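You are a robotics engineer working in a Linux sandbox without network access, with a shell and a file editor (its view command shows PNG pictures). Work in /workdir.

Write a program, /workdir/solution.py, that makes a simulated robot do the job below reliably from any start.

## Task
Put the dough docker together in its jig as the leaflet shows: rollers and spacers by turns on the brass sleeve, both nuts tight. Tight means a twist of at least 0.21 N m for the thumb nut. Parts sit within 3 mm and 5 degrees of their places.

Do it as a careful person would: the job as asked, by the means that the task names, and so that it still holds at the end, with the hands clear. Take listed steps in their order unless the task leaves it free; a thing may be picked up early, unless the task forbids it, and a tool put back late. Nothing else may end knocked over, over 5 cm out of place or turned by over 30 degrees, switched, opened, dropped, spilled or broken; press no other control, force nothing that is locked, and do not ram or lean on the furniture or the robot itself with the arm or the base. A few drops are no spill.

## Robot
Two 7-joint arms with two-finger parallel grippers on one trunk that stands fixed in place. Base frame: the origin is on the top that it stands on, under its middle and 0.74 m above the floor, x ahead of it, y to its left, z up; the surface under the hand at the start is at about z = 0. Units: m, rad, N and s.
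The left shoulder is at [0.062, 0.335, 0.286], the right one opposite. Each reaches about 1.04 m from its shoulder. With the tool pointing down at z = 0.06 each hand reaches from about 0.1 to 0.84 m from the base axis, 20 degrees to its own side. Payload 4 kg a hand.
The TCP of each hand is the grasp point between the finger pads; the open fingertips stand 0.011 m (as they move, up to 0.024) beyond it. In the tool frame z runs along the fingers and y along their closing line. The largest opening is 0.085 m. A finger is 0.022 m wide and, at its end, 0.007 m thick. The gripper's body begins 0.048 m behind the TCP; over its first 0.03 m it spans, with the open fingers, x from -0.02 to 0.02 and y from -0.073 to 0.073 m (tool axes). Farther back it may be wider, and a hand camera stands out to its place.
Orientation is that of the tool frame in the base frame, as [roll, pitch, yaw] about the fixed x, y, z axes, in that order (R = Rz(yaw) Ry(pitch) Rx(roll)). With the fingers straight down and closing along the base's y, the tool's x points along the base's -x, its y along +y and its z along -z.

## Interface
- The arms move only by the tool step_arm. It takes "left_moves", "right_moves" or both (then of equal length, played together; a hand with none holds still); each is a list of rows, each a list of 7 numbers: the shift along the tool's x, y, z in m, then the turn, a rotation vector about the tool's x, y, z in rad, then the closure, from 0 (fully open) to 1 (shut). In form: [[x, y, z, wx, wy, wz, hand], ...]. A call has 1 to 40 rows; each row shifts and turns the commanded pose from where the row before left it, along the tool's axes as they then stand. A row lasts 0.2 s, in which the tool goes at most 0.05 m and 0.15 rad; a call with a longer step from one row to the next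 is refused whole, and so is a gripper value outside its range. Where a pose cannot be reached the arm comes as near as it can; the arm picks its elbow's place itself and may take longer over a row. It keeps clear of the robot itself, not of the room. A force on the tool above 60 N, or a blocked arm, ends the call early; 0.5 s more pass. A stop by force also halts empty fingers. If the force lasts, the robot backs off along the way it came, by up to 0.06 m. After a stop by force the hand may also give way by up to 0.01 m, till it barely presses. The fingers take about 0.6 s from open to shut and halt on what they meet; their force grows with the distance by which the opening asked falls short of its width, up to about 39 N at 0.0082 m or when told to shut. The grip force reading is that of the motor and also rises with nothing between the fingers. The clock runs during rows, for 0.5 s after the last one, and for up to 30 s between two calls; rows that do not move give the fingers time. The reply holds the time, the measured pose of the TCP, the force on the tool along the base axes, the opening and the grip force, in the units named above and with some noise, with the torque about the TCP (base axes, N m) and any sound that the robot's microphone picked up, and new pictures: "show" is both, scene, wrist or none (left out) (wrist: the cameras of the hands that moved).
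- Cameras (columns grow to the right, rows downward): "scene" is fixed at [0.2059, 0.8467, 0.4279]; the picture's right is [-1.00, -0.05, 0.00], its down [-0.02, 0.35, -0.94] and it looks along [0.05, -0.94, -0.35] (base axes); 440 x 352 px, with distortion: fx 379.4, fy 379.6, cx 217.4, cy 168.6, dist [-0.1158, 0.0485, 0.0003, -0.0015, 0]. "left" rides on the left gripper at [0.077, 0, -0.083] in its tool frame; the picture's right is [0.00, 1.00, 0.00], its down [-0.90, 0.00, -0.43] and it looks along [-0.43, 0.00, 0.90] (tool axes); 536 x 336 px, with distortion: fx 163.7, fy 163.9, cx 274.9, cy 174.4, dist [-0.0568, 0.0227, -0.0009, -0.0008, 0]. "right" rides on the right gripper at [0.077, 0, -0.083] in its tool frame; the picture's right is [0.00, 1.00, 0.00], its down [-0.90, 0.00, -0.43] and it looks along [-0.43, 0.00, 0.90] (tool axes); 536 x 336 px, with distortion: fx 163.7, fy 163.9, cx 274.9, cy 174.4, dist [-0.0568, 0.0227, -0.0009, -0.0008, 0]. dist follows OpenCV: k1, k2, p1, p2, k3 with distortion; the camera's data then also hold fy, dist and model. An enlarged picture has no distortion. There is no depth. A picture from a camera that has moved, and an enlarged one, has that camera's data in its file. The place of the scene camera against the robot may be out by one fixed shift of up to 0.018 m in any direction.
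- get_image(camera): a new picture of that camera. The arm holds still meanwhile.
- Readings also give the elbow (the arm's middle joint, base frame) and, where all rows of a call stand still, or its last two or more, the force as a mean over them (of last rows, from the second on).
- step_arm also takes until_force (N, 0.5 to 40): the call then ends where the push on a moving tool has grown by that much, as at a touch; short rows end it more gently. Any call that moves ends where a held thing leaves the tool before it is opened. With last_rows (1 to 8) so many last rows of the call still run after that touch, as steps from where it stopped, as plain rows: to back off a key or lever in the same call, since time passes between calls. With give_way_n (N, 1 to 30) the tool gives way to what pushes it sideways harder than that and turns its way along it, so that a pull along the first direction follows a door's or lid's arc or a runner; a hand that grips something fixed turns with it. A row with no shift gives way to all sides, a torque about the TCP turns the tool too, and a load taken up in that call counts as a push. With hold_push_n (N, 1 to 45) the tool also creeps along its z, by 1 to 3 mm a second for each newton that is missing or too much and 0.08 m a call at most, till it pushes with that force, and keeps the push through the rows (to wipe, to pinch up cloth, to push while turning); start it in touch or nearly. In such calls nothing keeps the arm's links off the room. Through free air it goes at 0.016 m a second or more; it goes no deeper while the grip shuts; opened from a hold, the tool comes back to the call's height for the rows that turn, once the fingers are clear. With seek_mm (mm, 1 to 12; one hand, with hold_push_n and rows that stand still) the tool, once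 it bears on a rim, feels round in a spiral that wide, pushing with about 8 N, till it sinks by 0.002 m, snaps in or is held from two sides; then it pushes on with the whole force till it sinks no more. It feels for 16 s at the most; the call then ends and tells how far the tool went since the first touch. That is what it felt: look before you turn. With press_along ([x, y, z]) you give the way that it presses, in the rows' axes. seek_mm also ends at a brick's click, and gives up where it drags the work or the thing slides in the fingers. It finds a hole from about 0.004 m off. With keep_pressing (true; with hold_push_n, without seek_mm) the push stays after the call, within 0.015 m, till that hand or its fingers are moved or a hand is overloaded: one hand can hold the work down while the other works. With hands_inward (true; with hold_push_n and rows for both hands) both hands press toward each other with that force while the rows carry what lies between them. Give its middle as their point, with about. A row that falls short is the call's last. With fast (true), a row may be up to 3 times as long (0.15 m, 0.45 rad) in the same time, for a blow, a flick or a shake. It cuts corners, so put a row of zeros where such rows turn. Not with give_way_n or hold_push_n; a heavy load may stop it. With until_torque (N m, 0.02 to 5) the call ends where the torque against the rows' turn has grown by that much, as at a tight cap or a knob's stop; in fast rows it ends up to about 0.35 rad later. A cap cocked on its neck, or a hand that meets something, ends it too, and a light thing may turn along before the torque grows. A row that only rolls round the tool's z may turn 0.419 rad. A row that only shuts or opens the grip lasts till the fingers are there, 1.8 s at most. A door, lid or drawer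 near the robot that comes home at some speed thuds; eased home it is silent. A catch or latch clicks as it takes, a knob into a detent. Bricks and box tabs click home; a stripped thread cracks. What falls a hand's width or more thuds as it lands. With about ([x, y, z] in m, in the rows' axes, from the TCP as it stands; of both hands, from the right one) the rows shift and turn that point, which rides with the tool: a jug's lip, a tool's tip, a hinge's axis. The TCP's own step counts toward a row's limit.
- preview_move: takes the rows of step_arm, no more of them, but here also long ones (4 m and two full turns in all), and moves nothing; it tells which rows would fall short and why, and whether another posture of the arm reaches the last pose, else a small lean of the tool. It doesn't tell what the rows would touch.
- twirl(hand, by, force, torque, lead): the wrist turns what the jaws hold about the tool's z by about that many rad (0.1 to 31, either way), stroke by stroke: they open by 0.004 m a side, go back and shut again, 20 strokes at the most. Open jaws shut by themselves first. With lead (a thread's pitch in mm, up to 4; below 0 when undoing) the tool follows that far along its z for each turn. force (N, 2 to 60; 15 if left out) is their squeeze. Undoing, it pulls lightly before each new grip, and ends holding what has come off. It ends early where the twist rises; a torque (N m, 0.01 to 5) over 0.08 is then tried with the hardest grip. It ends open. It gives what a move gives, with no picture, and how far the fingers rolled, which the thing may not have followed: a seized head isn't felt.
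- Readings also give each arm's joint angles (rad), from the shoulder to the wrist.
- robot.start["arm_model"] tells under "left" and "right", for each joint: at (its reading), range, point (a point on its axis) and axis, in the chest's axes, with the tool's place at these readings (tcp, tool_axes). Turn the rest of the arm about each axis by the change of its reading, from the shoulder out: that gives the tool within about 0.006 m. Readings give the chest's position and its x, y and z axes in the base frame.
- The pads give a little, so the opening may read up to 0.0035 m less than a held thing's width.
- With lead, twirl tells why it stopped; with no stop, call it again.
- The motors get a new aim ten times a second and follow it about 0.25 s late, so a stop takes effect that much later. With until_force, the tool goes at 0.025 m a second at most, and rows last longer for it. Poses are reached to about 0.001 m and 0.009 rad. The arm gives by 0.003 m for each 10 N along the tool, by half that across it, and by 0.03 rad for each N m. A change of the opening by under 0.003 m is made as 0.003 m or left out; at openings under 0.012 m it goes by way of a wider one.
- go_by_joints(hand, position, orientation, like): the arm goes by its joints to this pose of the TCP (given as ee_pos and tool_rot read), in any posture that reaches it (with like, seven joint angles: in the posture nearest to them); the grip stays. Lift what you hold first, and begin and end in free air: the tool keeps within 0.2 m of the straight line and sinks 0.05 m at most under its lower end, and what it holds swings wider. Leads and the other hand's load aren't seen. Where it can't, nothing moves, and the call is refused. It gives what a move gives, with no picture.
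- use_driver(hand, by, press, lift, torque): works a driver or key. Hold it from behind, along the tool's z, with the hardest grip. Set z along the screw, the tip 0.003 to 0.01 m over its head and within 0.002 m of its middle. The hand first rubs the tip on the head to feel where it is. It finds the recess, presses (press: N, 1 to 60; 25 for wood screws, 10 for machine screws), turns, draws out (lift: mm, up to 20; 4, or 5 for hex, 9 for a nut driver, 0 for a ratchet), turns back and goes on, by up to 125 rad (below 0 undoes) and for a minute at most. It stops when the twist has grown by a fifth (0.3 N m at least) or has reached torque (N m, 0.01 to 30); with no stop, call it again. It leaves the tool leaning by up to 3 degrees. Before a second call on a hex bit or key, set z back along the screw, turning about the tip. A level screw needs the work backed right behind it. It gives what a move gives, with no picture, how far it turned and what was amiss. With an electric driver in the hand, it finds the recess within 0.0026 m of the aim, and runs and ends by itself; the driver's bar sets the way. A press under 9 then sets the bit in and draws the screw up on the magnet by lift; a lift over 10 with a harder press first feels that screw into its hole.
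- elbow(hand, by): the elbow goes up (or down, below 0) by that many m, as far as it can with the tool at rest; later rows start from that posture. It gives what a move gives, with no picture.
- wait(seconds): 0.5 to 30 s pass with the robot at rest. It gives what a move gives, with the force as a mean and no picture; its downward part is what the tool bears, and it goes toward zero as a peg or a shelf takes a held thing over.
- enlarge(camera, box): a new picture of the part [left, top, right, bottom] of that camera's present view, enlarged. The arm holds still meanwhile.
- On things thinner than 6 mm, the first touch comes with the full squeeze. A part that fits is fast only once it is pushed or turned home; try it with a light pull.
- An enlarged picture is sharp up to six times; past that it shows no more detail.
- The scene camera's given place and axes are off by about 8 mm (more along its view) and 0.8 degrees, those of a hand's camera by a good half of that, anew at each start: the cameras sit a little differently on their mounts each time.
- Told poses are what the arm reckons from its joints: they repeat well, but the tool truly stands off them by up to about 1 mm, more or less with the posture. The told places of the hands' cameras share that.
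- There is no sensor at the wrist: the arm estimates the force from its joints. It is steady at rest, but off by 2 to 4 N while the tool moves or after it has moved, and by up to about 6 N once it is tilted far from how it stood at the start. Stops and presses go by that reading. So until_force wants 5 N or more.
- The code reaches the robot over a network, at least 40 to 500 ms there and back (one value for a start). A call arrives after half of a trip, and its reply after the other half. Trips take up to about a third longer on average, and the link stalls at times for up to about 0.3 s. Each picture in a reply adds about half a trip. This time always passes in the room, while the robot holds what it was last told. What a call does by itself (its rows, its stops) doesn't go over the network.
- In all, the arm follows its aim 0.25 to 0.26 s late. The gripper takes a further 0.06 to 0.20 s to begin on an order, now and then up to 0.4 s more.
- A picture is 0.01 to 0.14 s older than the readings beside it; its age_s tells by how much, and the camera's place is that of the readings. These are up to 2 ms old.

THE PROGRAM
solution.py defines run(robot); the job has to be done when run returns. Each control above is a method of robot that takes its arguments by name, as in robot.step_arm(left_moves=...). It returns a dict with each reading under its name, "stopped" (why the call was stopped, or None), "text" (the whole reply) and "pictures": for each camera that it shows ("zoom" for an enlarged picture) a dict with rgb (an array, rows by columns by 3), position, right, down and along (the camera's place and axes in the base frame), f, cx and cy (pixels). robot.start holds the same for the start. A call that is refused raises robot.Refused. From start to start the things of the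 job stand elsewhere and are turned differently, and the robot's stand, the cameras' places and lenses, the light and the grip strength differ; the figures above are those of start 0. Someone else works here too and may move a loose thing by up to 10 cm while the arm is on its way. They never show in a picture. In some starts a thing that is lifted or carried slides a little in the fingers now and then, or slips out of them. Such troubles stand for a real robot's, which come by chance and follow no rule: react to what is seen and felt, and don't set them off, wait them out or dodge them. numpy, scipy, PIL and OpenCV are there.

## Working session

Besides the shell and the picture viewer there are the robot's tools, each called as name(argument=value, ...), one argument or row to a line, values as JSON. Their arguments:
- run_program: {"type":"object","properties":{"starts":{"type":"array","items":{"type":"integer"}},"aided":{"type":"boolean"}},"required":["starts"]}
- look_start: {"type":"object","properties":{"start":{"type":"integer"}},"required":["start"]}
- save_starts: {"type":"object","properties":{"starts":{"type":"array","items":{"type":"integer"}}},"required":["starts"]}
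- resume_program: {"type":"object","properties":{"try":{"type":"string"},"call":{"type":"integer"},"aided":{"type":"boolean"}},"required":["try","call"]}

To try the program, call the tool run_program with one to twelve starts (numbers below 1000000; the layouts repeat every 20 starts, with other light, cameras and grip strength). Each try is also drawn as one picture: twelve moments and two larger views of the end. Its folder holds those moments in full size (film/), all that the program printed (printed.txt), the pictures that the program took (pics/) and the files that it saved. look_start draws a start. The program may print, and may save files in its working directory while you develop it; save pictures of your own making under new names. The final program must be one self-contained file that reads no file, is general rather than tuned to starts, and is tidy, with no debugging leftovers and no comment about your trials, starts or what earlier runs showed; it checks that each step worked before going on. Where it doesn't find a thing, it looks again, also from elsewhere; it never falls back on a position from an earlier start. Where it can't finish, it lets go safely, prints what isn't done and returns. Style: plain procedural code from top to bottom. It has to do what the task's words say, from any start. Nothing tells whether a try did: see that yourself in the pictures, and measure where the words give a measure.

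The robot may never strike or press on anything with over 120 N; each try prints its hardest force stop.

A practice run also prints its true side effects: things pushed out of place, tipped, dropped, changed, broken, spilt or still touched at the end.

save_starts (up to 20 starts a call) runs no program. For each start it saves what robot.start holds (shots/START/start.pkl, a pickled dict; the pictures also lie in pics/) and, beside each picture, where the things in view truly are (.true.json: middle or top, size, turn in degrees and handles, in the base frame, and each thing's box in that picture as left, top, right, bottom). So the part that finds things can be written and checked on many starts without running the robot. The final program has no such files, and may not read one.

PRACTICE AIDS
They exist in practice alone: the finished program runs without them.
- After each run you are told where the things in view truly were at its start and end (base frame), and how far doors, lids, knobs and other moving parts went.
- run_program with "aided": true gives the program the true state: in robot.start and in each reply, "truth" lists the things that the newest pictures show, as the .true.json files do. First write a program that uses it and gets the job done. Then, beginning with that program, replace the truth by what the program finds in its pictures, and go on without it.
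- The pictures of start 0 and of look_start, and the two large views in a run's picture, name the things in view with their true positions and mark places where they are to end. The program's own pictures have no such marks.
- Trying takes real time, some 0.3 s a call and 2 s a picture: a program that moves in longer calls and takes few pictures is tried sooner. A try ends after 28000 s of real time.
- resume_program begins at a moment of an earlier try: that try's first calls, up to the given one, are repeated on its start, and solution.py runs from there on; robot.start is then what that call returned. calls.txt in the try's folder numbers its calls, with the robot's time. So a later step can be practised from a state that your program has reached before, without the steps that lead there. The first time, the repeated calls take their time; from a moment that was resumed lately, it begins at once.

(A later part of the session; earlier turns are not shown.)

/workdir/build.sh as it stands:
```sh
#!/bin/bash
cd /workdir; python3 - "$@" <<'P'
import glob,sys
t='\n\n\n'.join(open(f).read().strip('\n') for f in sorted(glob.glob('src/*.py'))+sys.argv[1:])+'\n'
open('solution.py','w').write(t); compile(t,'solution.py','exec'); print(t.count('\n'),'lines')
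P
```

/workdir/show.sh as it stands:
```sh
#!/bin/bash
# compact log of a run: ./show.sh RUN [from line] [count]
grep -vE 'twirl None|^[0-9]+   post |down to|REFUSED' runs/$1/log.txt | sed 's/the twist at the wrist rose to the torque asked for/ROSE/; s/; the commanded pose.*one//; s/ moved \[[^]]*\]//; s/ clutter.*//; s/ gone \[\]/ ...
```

run_program(
  starts=[245,185,265,273],
  aided=true,
)

```text
start 245: the program ran to its end; ended at 259 s after 137 calls; force stops 0; side effects: none; picture: runs/060_start245/film.png
truly, at the start (base frame, m): brass sleeve middle [0.406, -0.265, 0.054], turned -91.0 degrees; wooden grip middle [0.143, -0.418, 0.013], turned 96.0 degrees; pin roller middle [0.204, 0.258, 0.005], turned 168.0 degrees; pin roller middle [0.106, 0.073, 0.005], turned -69.0 degrees; pin roller middle [0.399, 0.329, 0.005], turned -149.0 degrees; pin roller middle [0.446, -0.001, 0.005], turned -60.0 degrees; pin roller middle [0.325, 0.19, 0.005], turned -46.0 degrees; green spacer middle [0.355, 0.07, 0.005], turned -149.0 degrees; green spacer middle [0.218, 0.13, 0.005], turned -128.0 degrees; green spacer middle [0.127, -0.07, 0.005], turned 113.0 degrees; green spacer middle [0.191, -0.047, 0.005], turned -139.0 degrees; side plate middle [0.326, -0.309, 0.021], turned -91.0 degrees; thumb nut middle [0.154, -0.2, 0.007], turned -63.0 degrees; thumb nut middle [0.216, -0.326, 0.015], turned -101.0 degrees; almond ring middle [0.445, -0.492, 0.011], turned -90.0 degrees; blue parts board middle [0.326, -0.309, 0.015], turned -91.0 degrees
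truly, at the end (base frame, m): brass sleeve middle [0.406, -0.265, 0.054], turned -91.0 degrees; wooden grip middle [0.31, -0.115, 0.063], turned 153.0 degrees; pin roller middle [0.204, 0.258, 0.005], turned 168.0 degrees; pin roller middle [0.106, 0.073, 0.005], turned -69.0 degrees; pin roller middle [0.399, 0.329, 0.005], turned -149.0 degrees; pin roller middle [0.446, -0.001, 0.005], turned -60.0 degrees; pin roller middle [0.325, 0.19, 0.005], turned -46.0 degrees; green spacer middle [0.355, 0.07, 0.005], turned -149.0 degrees; green spacer middle [0.218, 0.13, 0.005], turned -128.0 degrees; green spacer middle [0.127, -0.07, 0.005], turned 113.0 degrees; green spacer middle [0.191, -0.047, 0.005], turned -139.0 degrees; side plate middle [0.326, -0.309, 0.021], turned -91.0 degrees; thumb nut middle [0.154, -0.2, 0.007], turned -63.0 degrees; thumb nut middle [0.216, -0.326, 0.015], turned -101.0 degrees; docker frame middle [0.31, -0.06, 0.069], turned -90.0 degrees; blue parts board middle [0.326, -0.309, 0.015], turned -91.0 degrees

start 185: the program ran to its end; ended at 297 s after 143 calls; force stops 0; side effects: none; picture: runs/060_start185/film.png
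truly, at the start (base frame, m): brass sleeve middle [0.406, -0.265, 0.054], turned -91.0 degrees; wooden grip middle [0.143, -0.418, 0.013], turned 96.0 degrees; pin roller middle [0.204, 0.258, 0.005], turned 168.0 degrees; pin roller middle [0.106, 0.073, 0.005], turned -69.0 degrees; pin roller middle [0.399, 0.329, 0.005], turned -149.0 degrees; pin roller middle [0.446, -0.001, 0.005], turned -60.0 degrees; pin roller middle [0.325, 0.19, 0.005], turned -46.0 degrees; green spacer middle [0.355, 0.07, 0.005], turned -149.0 degrees; green spacer middle [0.218, 0.13, 0.005], turned -128.0 degrees; green spacer middle [0.127, -0.07, 0.005], turned 113.0 degrees; green spacer middle [0.191, -0.047, 0.005], turned -139.0 degrees; side plate middle [0.326, -0.309, 0.021], turned -91.0 degrees; thumb nut middle [0.154, -0.2, 0.007], turned -63.0 degrees; thumb nut middle [0.216, -0.326, 0.015], turned -101.0 degrees; docker leaflet middle [0.619, 0.168, 0.133], turned -89.0 degrees; blue parts board middle [0.326, -0.309, 0.015], turned -91.0 degrees
truly, at the end (base frame, m): brass sleeve middle [0.406, -0.265, 0.054], turned -91.0 degrees; wooden grip middle [0.309, -0.115, 0.063], turned 117.0 degrees; pin roller middle [0.204, 0.258, 0.005], turned 168.0 degrees; pin roller middle [0.106, 0.073, 0.005], turned -69.0 degrees; pin roller middle [0.399, 0.329, 0.005], turned -149.0 degrees; pin roller middle [0.446, -0.001, 0.005], turned -60.0 degrees; pin roller middle [0.325, 0.19, 0.005], turned -46.0 degrees; green spacer middle [0.355, 0.07, 0.005], turned -149.0 degrees; green spacer middle [0.218, 0.13, 0.005], turned -128.0 degrees; green spacer middle [0.127, -0.07, 0.005], turned 113.0 degrees; green spacer middle [0.191, -0.047, 0.005], turned -139.0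 degrees; side plate middle [0.326, -0.309, 0.021], turned -91.0 degrees; thumb nut middle [0.154, -0.2, 0.007], turned -63.0 degrees; thumb nut middle [0.216, -0.326, 0.015], turned -101.0 degrees; docker frame middle [0.31, -0.06, 0.069], turned -90.0 degrees; blue parts board middle [0.326, -0.309, 0.015], turned -91.0 degrees

start 265: the program ran to its end; ended at 301 s after 162 calls; force stops 0; side effects: none; picture: runs/060_start265/film.png
truly, at the start (base frame, m): brass sleeve middle [0.406, -0.265, 0.054], turned -91.0 degrees; wooden grip middle [0.143, -0.418, 0.013], turned 96.0 degrees; pin roller middle [0.204, 0.258, 0.005], turned 168.0 degrees; pin roller middle [0.106, 0.073, 0.005], turned -69.0 degrees; pin roller middle [0.399, 0.329, 0.005], turned -149.0 degrees; pin roller middle [0.446, -0.001, 0.005], turned -60.0 degrees; pin roller middle [0.325, 0.19, 0.005], turned -46.0 degrees; green spacer middle [0.355, 0.07, 0.005], turned -149.0 degrees; green spacer middle [0.218, 0.13, 0.005], turned -128.0 degrees; green spacer middle [0.127, -0.07, 0.005], turned 113.0 degrees; green spacer middle [0.191, -0.047, 0.005], turned -139.0 degrees; side plate middle [0.326, -0.309, 0.021], turned -91.0 degrees; thumb nut middle [0.154, -0.2, 0.007], turned -63.0 degrees; thumb nut middle [0.216, -0.326, 0.015], turned -101.0 degrees; docker leaflet middle [0.619, 0.168, 0.133], turned -89.0 degrees; docker frame middle [0.31, -0.06, 0.069], turned -90.0 degrees
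truly, at the end (base frame, m): brass sleeve middle [0.406, -0.265, 0.054], turned -91.0 degrees; wooden grip middle [0.31, -0.116, 0.063], turned 152.0 degrees; pin roller middle [0.204, 0.258, 0.005], turned 168.0 degrees; pin roller middle [0.106, 0.073, 0.005], turned -69.0 degrees; pin roller middle [0.399, 0.329, 0.005], turned -149.0 degrees; pin roller middle [0.446, -0.001, 0.005], turned -60.0 degrees; pin roller middle [0.325, 0.19, 0.005], turned -46.0 degrees; green spacer middle [0.355, 0.07, 0.005], turned -149.0 degrees; green spacer middle [0.218, 0.13, 0.005], turned -128.0 degrees; green spacer middle [0.127, -0.07, 0.005], turned 113.0 degrees; green spacer middle [0.191, -0.047, 0.005], turned -139.0 degrees; side plate middle [0.326, -0.309, 0.021], turned -91.0 degrees; thumb nut middle [0.154, -0.2, 0.007], turned -63.0 degrees; thumb nut middle [0.216, -0.326, 0.015], turned -101.0 degrees; docker frame middle [0.31, -0.06, 0.069], turned -90.0 degrees; blue parts board middle [0.326, -0.309, 0.015], turned -91.0 degrees

start 273: the program ran to its end; ended at 222 s after 111 calls; force stops 0; side effects: none; picture: runs/060_start273/film.png
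truly, at the start (base frame, m): brass sleeve middle [0.45, -0.3, 0.054], turned -90.0 degrees; wooden grip middle [0.25, -0.497, 0.027], turned 179.0 degrees; pin roller middle [0.196, 0.173, 0.005], turned 106.0 degrees; pin roller middle [0.119, -0.026, 0.005], turned -95.0 degrees; pin roller middle [0.405, 0.264, 0.005], turned 140.0 degrees; pin roller middle [0.328, 0.076, 0.005], turned -77.0 degrees; pin roller middle [0.458, 0.069, 0.005], turned -47.0 degrees; green spacer middle [0.189, 0.022, 0.005], turned 67.0 degrees; green spacer middle [0.216, -0.064, 0.005], turned 160.0 degrees; green spacer middle [0.275, -0.041, 0.005], turned -56.0 degrees; green spacer middle [0.143, -0.222, 0.005], turned -144.0 degrees; side plate middle [0.37, -0.345, 0.021], turned -90.0 degrees; thumb nut middle [0.25, -0.185, 0.007], turned -131.0 degrees; thumb nut middle [0.311, -0.4, 0.015], turned 87.0 degrees; docker leaflet middle [0.648, 0.036, 0.133], turned -88.0 degrees; blue parts board middle [0.37, -0.345, 0.015], turned -90.0 degrees
truly, at the end (base frame, m): brass sleeve middle [0.45, -0.3, 0.054], turned -90.0 degrees; wooden grip middle [0.36, -0.165, 0.063], turned 14.0 degrees; pin roller middle [0.196, 0.173, 0.005], turned 106.0 degrees; pin roller middle [0.119, -0.026, 0.005], turned -95.0 degrees; pin roller middle [0.405, 0.264, 0.005], turned 140.0 degrees; pin roller middle [0.328, 0.076, 0.005], turned -77.0 degrees; pin roller middle [0.458, 0.069, 0.005], turned -47.0 degrees; green spacer middle [0.189, 0.022, 0.005], turned 67.0 degrees; green spacer middle [0.216, -0.064, 0.005], turned 160.0 degrees; green spacer middle [0.275, -0.041, 0.005], turned -56.0 degrees; green spacer middle [0.143, -0.222, 0.005], turned -144.0 degrees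; side plate middle [0.37, -0.345, 0.021], turned -90.0 degrees; thumb nut middle [0.25, -0.185, 0.007], turned -131.0 degrees; thumb nut middle [0.311, -0.4, 0.015], turned 87.0 degrees; docker frame middle [0.36, -0.111, 0.069], turned -90.0 degrees; blue parts board middle [0.37, -0.345, 0.015], turned -90.0 degrees
```

```bash
cd /workdir && ./build.sh && ls -d runs/* | tail -4 && for d in $(ls -d runs/* | tail -4); do echo == $d; ./show.sh $(basename $d) 2>/dev/null | cut -c1-170 | head -40; done
```

```text
1768 lines
runs/060_start185
runs/060_start245
runs/060_start265
runs/060_start273
== runs/060_start185
135 STEP 0 grip at 135.2
178 examine right grip True [142.7, -417.7, 15.0] tilt 89 0.79
188 examine right grip True [142.2, -418.3, 15.1] tilt 92 0.78
198     shut to 0.028 35.3 [1.6, 0.8, -2.4] took 1.7
200   grasp True lean 42 cost 2.49 w 0.028 36.2
200    grasp detail: held [-17.7, 0.0, 5.7] tcp [132.8, -419.2, 31.2]
200   high route [0.9, 0.0, -0.9, -1.2, 1.0, 0.6, -0.1]
211   in hand [-0.5, -0.7, -0.0] [0.0, -0.1, -0.1] stay/slid 0.65 0.7 w 0.028
219   SET DOWN
219   TAKE FAILED grip
237   noted new [('grip', [399.9, 100.2, 13.6], 0.79)]
247 examine right grip True [399.8, 99.5, 14.3] tilt 91 0.85
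256     shut to 0.028 35.7 [3.1, 1.9, -0.7] took 1.8
258   grasp True lean 31 cost 1.25 w 0.028 35.9
258    grasp detail: held [20.0, 0.0, 30.8] tcp [423.1, 76.3, 30.7]
258   high route [-0.5, -0.3, 0.0, 0.5, -0.1, 0.5, -2.7]
274   in hand [-0.4, -0.9, -0.0] [-0.0, -0.1, 0.1] stay/slid 0.85 0.86 w 0.028
294   on post grip 1.2 0.68
296 END cpu 29
== runs/060_start245
122 STEP 0 grip at 122.5
178 examine right grip True [145.2, -417.9, 21.1] tilt 87 0.68
186     shut to 0.0281 42.0 [1.4, 1.2, 0.0] took 1.4
188   grasp True lean 37 cost 2.53 w 0.0281 41.4
188    grasp detail: held [-17.7, 0.0, 5.7] tcp [134.7, -419.0, 36.4]
196   in hand [-4.6, -0.0, 12.3] [0.1, 3.9, -0.2] stay/slid 0.53 0.74 w 0.0281
202   SET DOWN
202   TAKE FAILED grip
211   noted new [('grip', [546.8, -203.6, 17.7], 0.54)]
222 examine right grip True [550.3, -200.0, 14.4] tilt 91 0.68
230     shut to 0.0281 42.0 [1.0, -1.2, -0.6] took 1.4
232   grasp True lean 29 cost 1.28 w 0.0281 41.8
232    grasp detail: held [20.0, 0.0, 30.8] tcp [527.4, -176.9, 31.4]
238   in hand [0.0, -0.3, -0.0] [-0.0, 0.0, 0.1] stay/slid 0.73 0.73 w 0.0281
256   on post grip -0.6 0.66
258 END cpu 32
== runs/060_start265
128 STEP 0 grip at 127.7
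166 examine right grip True [142.5, -416.6, 15.5] tilt 92 0.68
174     shut to 0.028 42.9 [1.9, 0.3, 0.9] took 1.5
176   grasp True lean 42 cost 2.5 w 0.028 43.4
176    grasp detail: held [-6.2, 0.0, 15.4] tcp [148.2, -416.4, 31.1]
176   high route [0.9, 0.0, -0.9, -1.2, 1.0, 0.6, -0.0]
178    ! step_arm stopped in row 6 (right hand): the held thing left the tool [] [154.1, -422.2, 172.2] 
178   SLIPPED grip [154.1, -422.2, 172.2] 0.0
181   SET DOWN
181   TAKE FAILED grip
190   noted new [('grip', [135.8, -413.8, 12.7], 0.72)]
202 examine right grip True [135.7, -411.6, 16.6] tilt 93 0.68
210     shut to 0.0284 42.6 [0.6, -1.0, 2.2] took 1.7
212   grasp True lean 43 cost 2.18 w 0.0284 42.9
212    grasp detail: held [-6.2, 0.0, 15.4] tcp [141.8, -411.6, 32.1]
212   high route [0.9, 0.0, -0.8, -1.2, 1.0, 0.6, 0.0]
222   in hand [0.4, -0.3, 0.0] [0.1, -0.1, -0.6] stay/slid 0.76 0.81 w 0.028
229   SET DOWN
229   TAKE FAILED grip
247   noted new [('grip', [399.1, 99.4, 14.4], 0.75)]
256 examine right grip True [399.2, 99.2, 14.1] tilt 90 0.75
265     shut to 0.028 43.2 [-0.3, -0.3, 0.9] took 1.8
266   grasp True lean 20 cost 1.35 w 0.028 43.1
266    grasp detail: held [22.2, 0.0, 25.9] tcp [420.3, 78.4, 30.9]
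266   high route [-0.6, -0.1, 0.0, 0.4, -0.4, 0.7, -2.4]
281   in hand [0.3, -0.4, 0.0] [-0.0, 0.0, 0.1] stay/slid 0.72 0.71 w 0.028
298   on post grip 0.5 0.64
301 END cpu 28
== runs/060_start273
122 STEP 0 grip at 122.1
176 examine right grip True [249.3, -495.9, 23.4] tilt 82 0.75
184     shut to 0.0275 42.9 [-0.3, 2.1, 2.2] took 1.4
186   grasp True lean 32 cost 2.25 w 0.0275 43.1
186    grasp detail: held [16.8, 0.0, 34.7] tcp [252.5, -528.4, 43.9]
186   high route [1.5, -0.2, 0.6, -0.2, -0.7, 0.5, -3.0]
202   in hand [-0.5, -0.4, -0.0] [0.0, -0.2, -0.0] stay/slid 0.81 0.81 w 0.0275
220   on post grip 0.7 0.69
222 END cpu 26
```

```bash
cd /workdir && ./build.sh && rm -rf src_061 && cp -r src src_061 && cp solution.py solution_061.py; grep -n -i -E "open\(|pickle|truth|debug|trial|start [0-9]|layout|TODO|import " solution.py; awk 'length>135' solution.py | wc -l
```

```text
1768 lines
7:from contextlib import suppress
8:from itertools import product
9:from types import SimpleNamespace as Record
11:import cv2
12:import numpy as np
13:from scipy.optimize import minimize
14:from scipy.spatial import cKDTree
15:from scipy.spatial.transform import Rotation
0
```

run_program(
  starts=[280,281,284,285,286,287,290,293,294,295,297,298],
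)

```text
start 280: the program ran to its end; ended at 1518 s after 598 calls; force stops 0; side effects: none; picture: runs/061_start280/film.png
truly, at the start (base frame, m): brass sleeve middle [0.407, -0.313, 0.054], turned -96.0 degrees; wooden grip middle [0.487, -0.227, 0.046], turned 138.0 degrees; pin roller middle [0.129, 0.238, 0.005], turned -47.0 degrees; pin roller middle [0.172, 0.091, 0.005], turned -35.0 degrees; pin roller middle [0.27, 0.159, 0.005], turned -155.0 degrees; pin roller middle [0.318, 0.065, 0.005], turned 177.0 degrees; pin roller middle [0.363, 0.171, 0.005], turned 142.0 degrees; green spacer middle [0.221, -0.053, 0.005], turned 51.0 degrees; green spacer middle [0.062, -0.094, 0.005], turned 161.0 degrees; green spacer middle [0.162, -0.067, 0.005], turned 113.0 degrees; green spacer middle [0.204, -0.188, 0.005], turned -131.0 degrees; side plate middle [0.323, -0.35, 0.021], turned -96.0 degrees; thumb nut middle [0.084, -0.176, 0.007], turned -98.0 degrees; thumb nut middle [0.235, -0.316, 0.015], turned -161.0 degrees; docker leaflet middle [0.546, 0.205, 0.133], turned -98.0 degrees; blue parts board middle [0.323, -0.35, 0.015], turned -96.0 degrees
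truly, at the end (base frame, m): brass sleeve middle [0.311, -0.055, 0.063], turned -66.0 degrees; wooden grip middle [0.31, -0.165, 0.063], turned 162.0 degrees; pin roller middle [0.31, -0.055, 0.101], turned -90.0 degrees; pin roller middle [0.31, -0.055, 0.042], turned -45.0 degrees; pin roller middle [0.31, -0.055, 0.062], turned -60.0 degrees; pin roller middle [0.31, -0.055, 0.022], turned 150.0 degrees; pin roller middle [0.31, -0.055, 0.081], turned 165.0 degrees; green spacer middle [0.31, -0.055, 0.032], turned 50.0 degrees; green spacer middle [0.31, -0.055, 0.091], turned -173.0 degrees; green spacer middle [0.31, -0.055, 0.071], turned 152.0 degrees; green spacer middle [0.31, -0.055, 0.052], turned -124.0 degrees; side plate middle [0.311, -0.11, 0.111], turned -91.0 degrees; thumb nut middle [0.309, -0.165, 0.121], turned -84.0 degrees; thumb nut middle [0.311, -0.055, 0.121], turned 179.0 degrees; docker frame middle [0.31, -0.11, 0.069], turned -91.0 degrees; chocolate star topper middle [0.215, -0.725, 0.039], turned -90.0 degrees
The roller slipped out of the fingers; looking for it.
The nut slipped out of the fingers; looking for it.

start 281: the program ran to its end; ended at 1260 s after 569 calls; force stops 0; side effects: none; picture: runs/061_start281/film.png
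truly, at the start (base frame, m): brass sleeve middle [0.466, -0.305, 0.054], turned -86.0 degrees; wooden grip middle [0.443, -0.085, 0.046], turned 96.0 degrees; pin roller middle [0.252, 0.247, 0.005], turned 63.0 degrees; pin roller middle [0.218, 0.123, 0.005], turned -97.0 degrees; pin roller middle [0.391, 0.273, 0.005], turned -170.0 degrees; pin roller middle [0.377, 0.091, 0.005], turned 146.0 degrees; pin roller middle [0.489, 0.121, 0.005], turned 152.0 degrees; green spacer middle [0.302, 0.07, 0.005], turned 40.0 degrees; green spacer middle [0.274, -0.067, 0.005], turned -49.0 degrees; green spacer middle [0.263, -0.207, 0.005], turned -161.0 degrees; green spacer middle [0.21, -0.196, 0.005], turned 105.0 degrees; side plate middle [0.389, -0.355, 0.021], turned -86.0 degrees; thumb nut middle [0.16, -0.129, 0.007], turned 17.0 degrees; thumb nut middle [0.321, -0.426, 0.015], turned -31.0 degrees; almond ring middle [0.495, -0.542, 0.011], turned -90.0 degrees; blue parts board middle [0.389, -0.355, 0.015], turned -86.0 degrees
truly, at the end (base frame, m): brass sleeve middle [0.36, -0.055, 0.063], turned -53.0 degrees; wooden grip middle [0.361, -0.165, 0.063], turned 99.0 degrees; pin roller middle [0.36, -0.056, 0.081], turned 48.0 degrees; pin roller middle [0.36, -0.055, 0.062], turned -89.0 degrees; pin roller middle [0.359, -0.055, 0.101], turned -178.0 degrees; pin roller middle [0.359, -0.055, 0.022], turned -179.0 degrees; pin roller middle [0.359, -0.055, 0.042], turned 135.0 degrees; green spacer middle [0.36, -0.056, 0.091], turned 14.0 degrees; green spacer middle [0.359, -0.055, 0.032], turned -62.0 degrees; green spacer middle [0.359, -0.055, 0.052], turned 138.0 degrees; green spacer middle [0.359, -0.055, 0.071], turned 124.0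 degrees; side plate middle [0.36, -0.11, 0.111], turned -89.0 degrees; thumb nut middle [0.359, -0.055, 0.121], turned -32.0 degrees; thumb nut middle [0.361, -0.165, 0.121], turned 38.0 degrees; docker frame middle [0.36, -0.11, 0.069], turned -89.0 degrees; blue parts board middle [0.389, -0.355, 0.015], turned -86.0 degrees

start 284: the program ran to its end; ended at 1199 s after 561 calls; force stops 0; side effects: none; picture: runs/061_start284/film.png
truly, at the start (base frame, m): brass sleeve middle [0.312, 0.333, 0.054], turned 48.0 degrees; wooden grip middle [0.388, 0.083, 0.046], turned 119.0 degrees; pin roller middle [0.26, -0.216, 0.005], turned 72.0 degrees; pin roller middle [0.357, -0.119, 0.005], turned 58.0 degrees; pin roller middle [-0.062, -0.076, 0.005], turned 33.0 degrees; pin roller middle [0.101, -0.044, 0.005], turned 126.0 degrees; pin roller middle [0.07, 0.091, 0.005], turned 145.0 degrees; green spacer middle [0.301, 0.051, 0.005], turned 166.0 degrees; green spacer middle [0.272, 0.009, 0.005], turned -40.0 degrees; green spacer middle [0.336, 0.112, 0.005], turned 106.0 degrees; green spacer middle [0.393, -0.006, 0.005], turned -21.0 degrees; side plate middle [0.402, 0.312, 0.021], turned 48.0 degrees; thumb nut middle [0.509, 0.146, 0.007], turned 122.0 degrees; thumb nut middle [0.595, 0.212, 0.007], turned 95.0 degrees; docker frame middle [0.247, 0.12, 0.069], turned 45.0 degrees; almond ring middle [0.457, 0.521, 0.011], turned 45.0 degrees
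truly, at the end (base frame, m): brass sleeve middle [0.209, 0.081, 0.063], turned 44.0 degrees; wooden grip middle [0.286, 0.159, 0.063], turned 121.0 degrees; pin roller middle [0.209, 0.08, 0.081], turned 92.0 degrees; pin roller middle [0.209, 0.081, 0.042], turned 123.0 degrees; pin roller middle [0.209, 0.081, 0.101], turned -73.0 degrees; pin roller middle [0.209, 0.08, 0.062], turned 137.0 degrees; pin roller middle [0.209, 0.08, 0.022], turned 137.0 degrees; green spacer middle [0.208, 0.08, 0.032], turned 180.0 degrees; green spacer middle [0.209, 0.081, 0.071], turned -29.0 degrees; green spacer middle [0.209, 0.081, 0.052], turned 129.0 degrees; side plate middle [0.247, 0.12, 0.111], turned 45.0 degrees; thumb nut middle [0.209, 0.081, 0.121], turned 107.0 degrees; thumb nut middle [0.286, 0.159, 0.121], turned 90.0 degrees; docker frame middle [0.247, 0.12, 0.069], turned 46.0 degrees; blue parts board middle [0.402, 0.312, 0.015], turned 48.0 degrees; ring cake leaflet middle [0.386, 0.703, 0.133], turned 45.0 degrees

start 285: the program ran to its end; ended at 1261 s after 585 calls; force stops 0; side effects: none; picture: runs/061_start285/film.png
truly, at the start (base frame, m): brass sleeve middle [0.406, -0.265, 0.054], turned -91.0 degrees; wooden grip middle [0.143, -0.418, 0.013], turned 96.0 degrees; pin roller middle [0.204, 0.258, 0.005], turned 168.0 degrees; pin roller middle [0.106, 0.073, 0.005], turned -69.0 degrees; pin roller middle [0.399, 0.329, 0.005], turned -149.0 degrees; pin roller middle [0.446, -0.001, 0.005], turned -60.0 degrees; pin roller middle [0.325, 0.19, 0.005], turned -46.0 degrees; green spacer middle [0.355, 0.07, 0.005], turned -149.0 degrees; green spacer middle [0.218, 0.13, 0.005], turned -128.0 degrees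; green spacer middle [0.127, -0.07, 0.005], turned 113.0 degrees; green spacer middle [0.191, -0.047, 0.005], turned -139.0 degrees; side plate middle [0.326, -0.309, 0.021], turned -91.0 degrees; thumb nut middle [0.154, -0.2, 0.007], turned -63.0 degrees; thumb nut middle [0.216, -0.326, 0.015], turned -101.0 degrees; docker leaflet middle [0.619, 0.168, 0.133], turned -89.0 degrees; blue parts board middle [0.326, -0.309, 0.015], turned -91.0 degrees
truly, at the end (base frame, m): brass sleeve middle [0.31, -0.005, 0.063], turned -90.0 degrees; wooden grip middle [0.31, -0.115, 0.063], turned 119.0 degrees; pin roller middle [0.309, -0.005, 0.081], turned 133.0 degrees; pin roller middle [0.31, -0.005, 0.042], turned -49.0 degrees; pin roller middle [0.309, -0.005, 0.101], turned 178.0 degrees; pin roller middle [0.31, -0.005, 0.022], turned -63.0 degrees; pin roller middle [0.311, -0.005, 0.062], turned -91.0 degrees; green spacer middle [0.31, -0.005, 0.052], turned -154.0 degrees; green spacer middle [0.309, -0.005, 0.091], turned -136.0 degrees; green spacer middle [0.311, -0.005, 0.032], turned -132.0 degrees; side plate middle [0.31, -0.059, 0.111], turned -90.0 degrees; thumb nut middle [0.31, -0.005, 0.121], turned -55.0 degrees; thumb nut middle [0.31, -0.115, 0.121], turned -112.0 degrees; docker frame middle [0.31, -0.06, 0.069], turned -90.0 degrees; chocolate figure seven middle [0.185, -0.771, 0.037], turned -90.0 degrees; chocolate star topper middle [0.215, -0.675, 0.039], turned -90.0 degrees

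start 286: the program ran to its end; ended at 1444 s after 581 calls; force stops 0; side effects: none; picture: runs/061_start286/film.png
truly, at the start (base frame, m): brass sleeve middle [0.461, -0.277, 0.054], turned -82.0 degrees; wooden grip middle [0.225, -0.206, 0.013], turned 11.0 degrees; pin roller middle [0.211, 0.053, 0.005], turned -40.0 degrees; pin roller middle [0.317, 0.227, 0.005], turned -167.0 degrees; pin roller middle [0.318, 0.072, 0.005], turned -179.0 degrees; pin roller middle [0.422, 0.14, 0.005], turned 160.0 degrees; green spacer middle [0.246, -0.063, 0.005], turned -135.0 degrees; green spacer middle [0.149, -0.044, 0.005], turned 108.0 degrees; green spacer middle [0.216, -0.129, 0.005], turned 24.0 degrees; green spacer middle [0.169, -0.209, 0.005], turned -65.0 degrees; side plate middle [0.388, -0.332, 0.021], turned -82.0 degrees; thumb nut middle [0.171, -0.269, 0.007], turned -76.0 degrees; thumb nut middle [0.215, -0.351, 0.007], turned 4.0 degrees; docker leaflet middle [0.613, 0.072, 0.133], turned -86.0 degrees; almond ring middle [0.495, -0.542, 0.011], turned -90.0 degrees; blue parts board middle [0.388, -0.332, 0.015], turned -82.0 degrees
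truly, at the end (base frame, m): brass sleeve middle [0.359, -0.055, 0.063], turned -67.0 degrees; wooden grip middle [0.36, -0.164, 0.063], turned 167.0 degrees; pin roller middle [0.359, -0.055, 0.081], turned 137.0 degrees; pin roller middle [0.359, -0.054, 0.042], turned -15.0 degrees; pin roller middle [0.359, -0.055, 0.101], turned -177.0 degrees; pin roller middle [0.359, -0.054, 0.022], turned -177.0 degrees; pin roller middle [0.359, -0.054, 0.062], turned 151.0 degrees; green spacer middle [0.359, -0.054, 0.032], turned -115.0 degrees; green spacer middle [0.359, -0.055, 0.052], turned 37.0 degrees; green spacer middle [0.359, -0.055, 0.071], turned -31.0 degrees; side plate middle [0.359, -0.109, 0.111], turned -90.0 degrees; thumb nut middle [0.359, -0.055, 0.121], turned -98.0 degrees; thumb nut middle [0.36, -0.165, 0.121], turned -6.0 degrees; docker frame middle [0.36, -0.11, 0.069], turned -89.0 degrees; chocolate star topper middle [0.265, -0.725, 0.039], turned -90.0 degrees; chocolate figure seven middle [0.235, -0.821, 0.037], turned -90.0 degrees
The plate slipped out of the fingers; looking for it.

start 287: the program ran to its end; ended at 1242 s after 610 calls; force stops 0; side effects: none; picture: runs/061_start287/film.png
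truly, at the start (base frame, m): brass sleeve middle [0.451, -0.296, 0.054], turned -88.0 degrees; wooden grip middle [0.557, -0.12, 0.046], turned -119.0 degrees; pin roller middle [0.282, 0.149, 0.005], turned 34.0 degrees; pin roller middle [0.25, -0.004, 0.005], turned -42.0 degrees; pin roller middle [0.378, 0.22, 0.005], turned -36.0 degrees; pin roller middle [0.466, 0.016, 0.005], turned -104.0 degrees; pin roller middle [0.406, 0.127, 0.005], turned -100.0 degrees; green spacer middle [0.145, -0.052, 0.005], turned -75.0 degrees; green spacer middle [0.263, -0.14, 0.005], turned 70.0 degrees; green spacer middle [0.206, -0.092, 0.005], turned 164.0 degrees; green spacer middle [0.111, -0.208, 0.005], turned 7.0 degrees; side plate middle [0.372, -0.344, 0.021], turned -88.0 degrees; thumb nut middle [0.321, -0.319, 0.015], turned -22.0 degrees; thumb nut middle [0.299, -0.42, 0.015], turned 125.0 degrees; docker leaflet middle [0.663, 0.145, 0.133], turned -91.0 degrees; blue parts board middle [0.372, -0.344, 0.015], turned -88.0 degrees
truly, at the end (base frame, m): brass sleeve middle [0.361, -0.056, 0.063], turned -83.0 degrees; wooden grip middle [0.36, -0.166, 0.063], turned -142.0 degrees; pin roller middle [0.36, -0.056, 0.081], turned 75.0 degrees; pin roller middle [0.36, -0.056, 0.022], turned -1.0 degrees; pin roller middle [0.36, -0.056, 0.101], turned -60.0 degrees; pin roller middle [0.36, -0.055, 0.042], turned -105.0 degrees; pin roller middle [0.36, -0.056, 0.062], turned -150.0 degrees; side plate middle [0.36, -0.111, 0.111], turned -91.0 degrees; thumb nut middle [0.361, -0.056, 0.121], turned -31.0 degrees; thumb nut middle [0.359, -0.166, 0.121], turned 113.0 degrees; docker frame middle [0.36, -0.111, 0.069], turned -91.0 degrees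; chocolate star topper middle [0.265, -0.725, 0.039], turned -90.0 degrees; chocolate figure seven middle [0.235, -0.821, 0.037], turned -90.0 degrees; blue parts board middle [0.372, -0.344, 0.015], turned -88.0 degrees; chocolate figure two middle [0.235, -0.88, 0.037], turned -90.0 degrees; almond ring middle [0.465, -0.69, 0.011], turned -90.0 degrees
The spacer slipped out of the fingers; looking for it.

start 290: the program ran to its end; ended at 1396 s after 593 calls; force stops 0; side effects: none; picture: runs/061_start290/film.png
truly, at the start (base frame, m): brass sleeve middle [0.4, -0.25, 0.054], turned -90.0 degrees; wooden grip middle [0.601, -0.169, 0.046], turned -69.0 degrees; pin roller middle [0.183, 0.219, 0.005], turned 78.0 degrees; pin roller middle [0.22, 0.125, 0.005], turned 15.0 degrees; pin roller middle [0.306, 0.295, 0.005], turned -103.0 degrees; pin roller middle [0.419, 0.115, 0.005], turned -5.0 degrees; pin roller middle [0.328, 0.179, 0.005], turned 113.0 degrees; green spacer middle [0.198, -0.005, 0.005], turned 62.0 degrees; green spacer middle [0.126, 0.028, 0.005], turned 158.0 degrees; green spacer middle [0.089, -0.146, 0.005], turned 147.0 degrees; green spacer middle [0.216, -0.119, 0.005], turned -31.0 degrees; side plate middle [0.32, -0.295, 0.021], turned -90.0 degrees; thumb nut middle [0.231, -0.189, 0.012], turned -60.0 degrees; thumb nut middle [0.164, -0.238, 0.007], turned 46.0 degrees; docker leaflet middle [0.612, 0.169, 0.133], turned -89.0 degrees; docker frame middle [0.31, -0.06, 0.069], turned -90.0 degrees
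truly, at the end (base frame, m): brass sleeve middle [0.31, -0.005, 0.063], turned -70.0 degrees; wooden grip middle [0.31, -0.115, 0.063], turned -48.0 degrees; pin roller middle [0.309, -0.005, 0.081], turned 45.0 degrees; pin roller middle [0.309, -0.005, 0.042], turned -76.0 degrees; pin roller middle [0.31, -0.005, 0.101], turned 150.0 degrees; pin roller middle [0.31, -0.006, 0.022], turned -30.0 degrees; pin roller middle [0.31, -0.005, 0.062], turned 90.0 degrees; green spacer middle [0.309, -0.005, 0.052], turned 85.0 degrees; green spacer middle [0.31, -0.005, 0.032], turned -22.0 degrees; side plate middle [0.31, -0.06, 0.111], turned -90.0 degrees; thumb nut middle [0.311, -0.005, 0.121], turned -140.0 degrees; thumb nut middle [0.31, -0.115, 0.121], turned 70.0 degrees; docker frame middle [0.31, -0.06, 0.069], turned -91.0 degrees; blue parts board middle [0.32, -0.295, 0.015], turned -90.0 degrees; chocolate star topper middle [0.215, -0.675, 0.039], turned -90.0 degrees; chocolate figure seven middle [0.185, -0.77, 0.037], turned -90.0 degrees

start 293: the program ran to its end; ended at 1604 s after 658 calls; force stops 0; side effects: none; picture: runs/061_start293/film.png
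truly, at the start (base frame, m): brass sleeve middle [0.45, -0.3, 0.054], turned -90.0 degrees; wooden grip middle [0.25, -0.497, 0.027], turned 179.0 degrees; pin roller middle [0.196, 0.173, 0.005], turned 106.0 degrees; pin roller middle [0.119, -0.026, 0.005], turned -95.0 degrees; pin roller middle [0.405, 0.264, 0.005], turned 140.0 degrees; pin roller middle [0.328, 0.076, 0.005], turned -77.0 degrees; pin roller middle [0.458, 0.069, 0.005], turned -47.0 degrees; green spacer middle [0.189, 0.022, 0.005], turned 67.0 degrees; green spacer middle [0.216, -0.064, 0.005], turned 160.0 degrees; green spacer middle [0.275, -0.041, 0.005], turned -56.0 degrees; green spacer middle [0.143, -0.222, 0.005], turned -144.0 degrees; side plate middle [0.37, -0.345, 0.021], turned -90.0 degrees; thumb nut middle [0.25, -0.185, 0.007], turned -131.0 degrees; thumb nut middle [0.311, -0.4, 0.015], turned 87.0 degrees; docker leaflet middle [0.648, 0.036, 0.133], turned -88.0 degrees; blue parts board middle [0.37, -0.345, 0.015], turned -90.0 degrees
truly, at the end (base frame, m): brass sleeve middle [0.361, -0.054, 0.063], turned -83.0 degrees; wooden grip middle [0.359, -0.164, 0.063], turned 16.0 degrees; pin roller middle [0.36, -0.054, 0.081], turned 75.0 degrees; pin roller middle [0.36, -0.054, 0.062], turned -60.0 degrees; pin roller middle [0.36, -0.054, 0.101], turned 119.0 degrees; pin roller middle [0.361, -0.054, 0.022], turned -91.0 degrees; pin roller middle [0.36, -0.054, 0.042], turned -47.0 degrees; green spacer middle [0.36, -0.054, 0.052], turned -177.0 degrees; green spacer middle [0.36, -0.054, 0.032], turned -32.0 degrees; side plate middle [0.36, -0.109, 0.111], turned -91.0 degrees; thumb nut middle [0.361, -0.055, 0.121], turned -41.0 degrees;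 thumb nut middle [0.359, -0.165, 0.121], turned 179.0 degrees; docker frame middle [0.36, -0.11, 0.069], turned -91.0 degrees; blue parts board middle [0.37, -0.345, 0.015], turned -90.0 degrees; docker leaflet middle [0.648, 0.036, 0.133], turned -88.0 degrees

start 294: the program ran to its end; ended at 1255 s after 554 calls; force stops 0; side effects: none; picture: runs/061_start294/film.png
truly, at the start (base frame, m): brass sleeve middle [0.499, 0.29, 0.054], turned -92.0 degrees; wooden grip middle [0.244, 0.453, 0.046], turned 179.0 degrees; pin roller middle [0.066, 0.735, 0.005], turned -27.0 degrees; pin roller middle [0.09, 0.6, 0.005], turned 46.0 degrees; pin roller middle [0.248, 0.733, 0.005], turned 1.0 degrees; pin roller middle [0.32, 0.644, 0.005], turned -44.0 degrees; pin roller middle [0.454, 0.676, 0.005], turned 23.0 degrees; green spacer middle [0.164, 0.601, 0.005], turned -35.0 degrees; green spacer middle [0.27, 0.506, 0.005], turned -171.0 degrees; green spacer middle [0.198, 0.395, 0.005], turned -139.0 degrees; green spacer middle [0.184, 0.463, 0.005], turned -66.0 degrees; side plate middle [0.417, 0.248, 0.021], turned -92.0 degrees; thumb nut middle [0.297, 0.352, 0.011], turned 76.0 degrees; thumb nut middle [0.311, 0.175, 0.015], turned 33.0 degrees; almond ring middle [0.302, 0.025, 0.011], turned -90.0 degrees; almond ring middle [0.302, 0.025, 0.011], turned -90.0 degrees
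truly, at the end (base frame, m): wooden grip middle [0.36, 0.434, 0.063], turned 164.0 degrees; pin roller middle [0.361, 0.544, 0.101], turned -93.0 degrees; pin roller middle [0.361, 0.544, 0.081], turned -78.0 degrees; pin roller middle [0.362, 0.545, 0.062], turned -32.0 degrees; pin roller middle [0.361, 0.545, 0.022], turned -62.0 degrees; pin roller middle [0.361, 0.545, 0.042], turned 11.0 degrees; green spacer middle [0.361, 0.544, 0.091], turned -87.0 degrees; green spacer middle [0.361, 0.545, 0.032], turned 170.0 degrees; green spacer middle [0.361, 0.544, 0.071], turned -99.0 degrees; green spacer middle [0.361, 0.545, 0.052], turned -45.0 degrees; side plate middle [0.36, 0.49, 0.111], turned -90.0 degrees; thumb nut middle [0.361, 0.545, 0.121], turned 7.0 degrees; thumb nut middle [0.36, 0.435, 0.121], turned 74.0 degrees; docker frame middle [0.36, 0.49, 0.069], turned -91.0 degrees; blue parts board middle [0.417, 0.248, 0.015], turned -92.0 degrees

start 295: the program ran to its end; ended at 1227 s after 549 calls; force stops 0; side effects: none; picture: runs/061_start295/film.png
truly, at the start (base frame, m): brass sleeve middle [0.711, 0.092, 0.054], turned -8.0 degrees; wooden grip middle [0.758, 0.055, 0.054], turned 132.0 degrees; pin roller middle [0.179, -0.097, 0.005], turned 100.0 degrees; pin roller middle [0.325, -0.109, 0.005], turned -57.0 degrees; pin roller middle [0.165, 0.073, 0.005], turned 79.0 degrees; pin roller middle [0.329, 0.005, 0.005], turned -23.0 degrees; pin roller middle [0.275, 0.1, 0.005], turned 66.0 degrees; green spacer middle [0.399, -0.216, 0.005], turned -154.0 degrees; green spacer middle [0.572, -0.234, 0.005], turned -111.0 degrees; green spacer middle [0.458, -0.116, 0.005], turned -5.0 degrees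; green spacer middle [0.566, -0.137, 0.005], turned -40.0 degrees; side plate middle [0.744, 0.006, 0.021], turned -8.0 degrees; thumb nut middle [0.657, -0.097, 0.015], turned 116.0 degrees; thumb nut middle [0.793, -0.213, 0.007], turned 9.0 degrees; docker leaflet middle [0.412, 0.265, 0.133], turned 1.0 degrees; docker frame middle [0.51, -0.04, 0.069], turned 0.0 degrees
truly, at the end (base frame, m): brass sleeve middle [0.455, -0.039, 0.063], turned -44.0 degrees; wooden grip middle [0.564, -0.04, 0.063], turned 105.0 degrees; pin roller middle [0.454, -0.04, 0.081], turned 135.0 degrees; pin roller middle [0.454, -0.04, 0.042], turned -45.0 degrees; pin roller middle [0.454, -0.04, 0.101], turned 150.0 degrees; pin roller middle [0.455, -0.04, 0.022], turned 1.0 degrees; pin roller middle [0.454, -0.039, 0.062], turned 90.0 degrees; green spacer middle [0.454, -0.04, 0.091], turned -133.0 degrees; green spacer middle [0.454, -0.04, 0.071], turned -110.0 degrees; green spacer middle [0.454, -0.04, 0.032], turned 13.0 degrees; green spacer middle [0.454, -0.04, 0.052], turned -31.0 degrees; side plate middle [0.51, -0.04, 0.111], turned -1.0 degrees; thumb nut middle [0.454, -0.04, 0.121], turned 85.0 degrees; thumb nut middle [0.564, -0.04, 0.121], turned 4.0 degrees; docker frame middle [0.509, -0.04, 0.069], turned 0.0 degrees; blue parts board middle [0.744, 0.006, 0.015], turned -8.0 degrees

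start 297: the program ran to its end; ended at 1324 s after 586 calls; force stops 0; side effects: none; picture: runs/061_start297/film.png
truly, at the start (base frame, m): brass sleeve middle [0.342, -0.202, 0.054], turned -87.0 degrees; wooden grip middle [0.177, -0.094, 0.046], turned -99.0 degrees; pin roller middle [0.228, 0.245, 0.005], turned -56.0 degrees; pin roller middle [0.225, 0.13, 0.005], turned 72.0 degrees; pin roller middle [0.384, 0.157, 0.005], turned -42.0 degrees; green spacer middle [0.138, 0.067, 0.005], turned -83.0 degrees; green spacer middle [0.188, 0.0, 0.005], turned 88.0 degrees; green spacer middle [0.107, -0.071, 0.005], turned 169.0 degrees; side plate middle [0.265, -0.252, 0.021], turned -87.0 degrees; thumb nut middle [0.172, -0.302, 0.015], turned 9.0 degrees; docker leaflet middle [0.544, 0.21, 0.133], turned -89.0 degrees; ring cake leaflet middle [0.573, -0.52, 0.133], turned -90.0 degrees; almond ring middle [0.395, -0.442, 0.011], turned -90.0 degrees; blue parts board middle [0.265, -0.252, 0.015], turned -87.0 degrees; docker frame middle [0.26, -0.01, 0.069], turned -90.0 degrees
truly, at the end (base frame, m): brass sleeve middle [0.261, 0.045, 0.063], turned -69.0 degrees; wooden grip middle [0.259, -0.065, 0.063], turned -108.0 degrees; pin roller middle [0.26, 0.045, 0.062], turned -60.0 degrees; pin roller middle [0.26, 0.044, 0.081], turned -45.0 degrees; pin roller middle [0.26, 0.045, 0.101], turned -149.0 degrees; pin roller middle [0.26, 0.044, 0.022], turned -2.0 degrees; pin roller middle [0.261, 0.045, 0.042], turned -42.0 degrees; side plate middle [0.26, -0.01, 0.111], turned -91.0 degrees; thumb nut middle [0.259, -0.065, 0.121], turned 111.0 degrees; thumb nut middle [0.261, 0.045, 0.121], turned 4.0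 degrees; docker frame middle [0.26, -0.01, 0.069], turned -91.0 degrees; blue parts board middle [0.265, -0.252, 0.015], turned -87.0 degrees; chocolate figure seven middle [0.135, -0.72, 0.037], turned -90.0 degrees; chocolate star topper middle [0.165, -0.625, 0.039], turned -90.0 degrees; chocolate figure two middle [0.135, -0.78, 0.037], turned -90.0 degrees; chocolate figure two middle [0.135, -0.84, 0.037], turned -90.0 degrees

start 298: the program ran to its end; ended at 1492 s after 572 calls; force stops 0; side effects: none; picture: runs/061_start298/film.png
truly, at the start (base frame, m): brass sleeve middle [0.462, -0.301, 0.054], turned -89.0 degrees; wooden grip middle [0.472, -0.044, 0.046], turned 168.0 degrees; pin roller middle [0.207, 0.25, 0.005], turned 46.0 degrees; pin roller middle [0.252, 0.045, 0.005], turned -162.0 degrees; pin roller middle [0.339, 0.259, 0.005], turned 79.0 degrees; pin roller middle [0.375, 0.032, 0.005], turned 176.0 degrees; pin roller middle [0.358, 0.127, 0.005], turned -157.0 degrees; green spacer middle [0.214, -0.026, 0.005], turned -138.0 degrees; green spacer middle [0.163, -0.146, 0.005], turned -156.0 degrees; green spacer middle [0.269, -0.138, 0.005], turned -162.0 degrees; green spacer middle [0.156, -0.209, 0.005], turned -115.0 degrees; side plate middle [0.383, -0.347, 0.021], turned -89.0 degrees; thumb nut middle [0.048, -0.207, 0.007], turned 29.0 degrees; thumb nut middle [0.295, -0.428, 0.015], turned -28.0 degrees; almond ring middle [0.495, -0.542, 0.011], turned -90.0 degrees; docker leaflet middle [0.637, 0.043, 0.133], turned -87.0 degrees
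truly, at the end (base frame, m): brass sleeve middle [0.361, -0.056, 0.063], turned -78.0 degrees; wooden grip middle [0.359, -0.166, 0.063], turned 153.0 degrees; pin roller middle [0.36, -0.056, 0.101], turned 0.0 degrees; pin roller middle [0.36, -0.056, 0.042], turned -137.0 degrees; pin roller middle [0.36, -0.055, 0.081], turned 104.0 degrees; pin roller middle [0.36, -0.056, 0.022], turned -151.0 degrees; pin roller middle [0.36, -0.055, 0.062], turned 149.0 degrees; green spacer middle [0.36, -0.056, 0.052], turned -112.0 degrees; green spacer middle [0.36, -0.056, 0.032], turned -131.0 degrees; side plate middle [0.36, -0.111, 0.111], turned -91.0 degrees; thumb nut middle [0.359, -0.166, 0.121], turned 45.0 degrees; thumb nut middle [0.361, -0.056, 0.121], turned 23.0 degrees; docker frame middle [0.36, -0.111, 0.069], turned -91.0 degrees; chocolate star topper middle [0.265, -0.725, 0.039], turned -90.0 degrees; chocolate figure seven middle [0.235, -0.821, 0.037], turned -90.0 degrees; blue parts board middle [0.383, -0.347, 0.015], turned -89.0 degrees
```

```bash
cd /workdir && for d in runs/061_*; do echo == $d; cat $d/printed.txt | cut -c1-200; done
```

```text
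== runs/061_start280
The roller slipped out of the fingers; looking for it.
The nut slipped out of the fingers; looking for it.
== runs/061_start281
== runs/061_start284
== runs/061_start285
== runs/061_start286
The plate slipped out of the fingers; looking for it.
== runs/061_start287
The spacer slipped out of the fingers; looking for it.
== runs/061_start290
== runs/061_start293
== runs/061_start294
== runs/061_start295
== runs/061_start297
== runs/061_start298
```

```bash
cd /workdir; cmp solution.py solution_061.py && echo same; ls runs/061_start287 runs/061_start287/film; for d in runs/061_*; do echo "$d $(grep -c . $d/calls.txt) $(grep -c -i 'twirl' $d/calls.txt)"; done; grep -i twirl runs/061_start287/calls.txt | cut -c1-260; tail -5 runs/061_start287/calls.txt | cut -c1-260; sed -n '/^def tighten/,/^def [a-su-z]/p' src/7_job.py | head -70
```

```text
same
runs/061_start287:
calls.txt
film
film.png
pics
printed.txt
solution.py

runs/061_start287/film:
00_0s.png
01_38s.png
02_84s.png
03_149s.png
04_208s.png
05_289s.png
06_358s.png
07_494s.png
08_686s.png
09_870s.png
10_1069s.png
11_1242s.png
runs/061_start280 598 12
runs/061_start281 569 12
runs/061_start284 560 12
runs/061_start285 584 12
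runs/061_start286 580 12
runs/061_start287 610 12
runs/061_start290 593 12
runs/061_start293 658 12
runs/061_start294 554 13
runs/061_start295 549 12
runs/061_start297 586 12
runs/061_start298 572 12
547 811.7 s twirl
549 870.3 s twirl
551 928.8 s twirl
553 953.4 s twirl
555 966.0 s twirl
557 978.5 s twirl
594 1068.7 s twirl
596 1127.0 s twirl
598 1185.7 s twirl
600 1211.1 s twirl
602 1223.7 s twirl
604 1236.1 s twirl
606 1238.4 s step_arm
607 1238.5 s preview_move
608 1239.5 s step_arm
609 1239.5 s enlarge
610 1241.5 s step_arm
```

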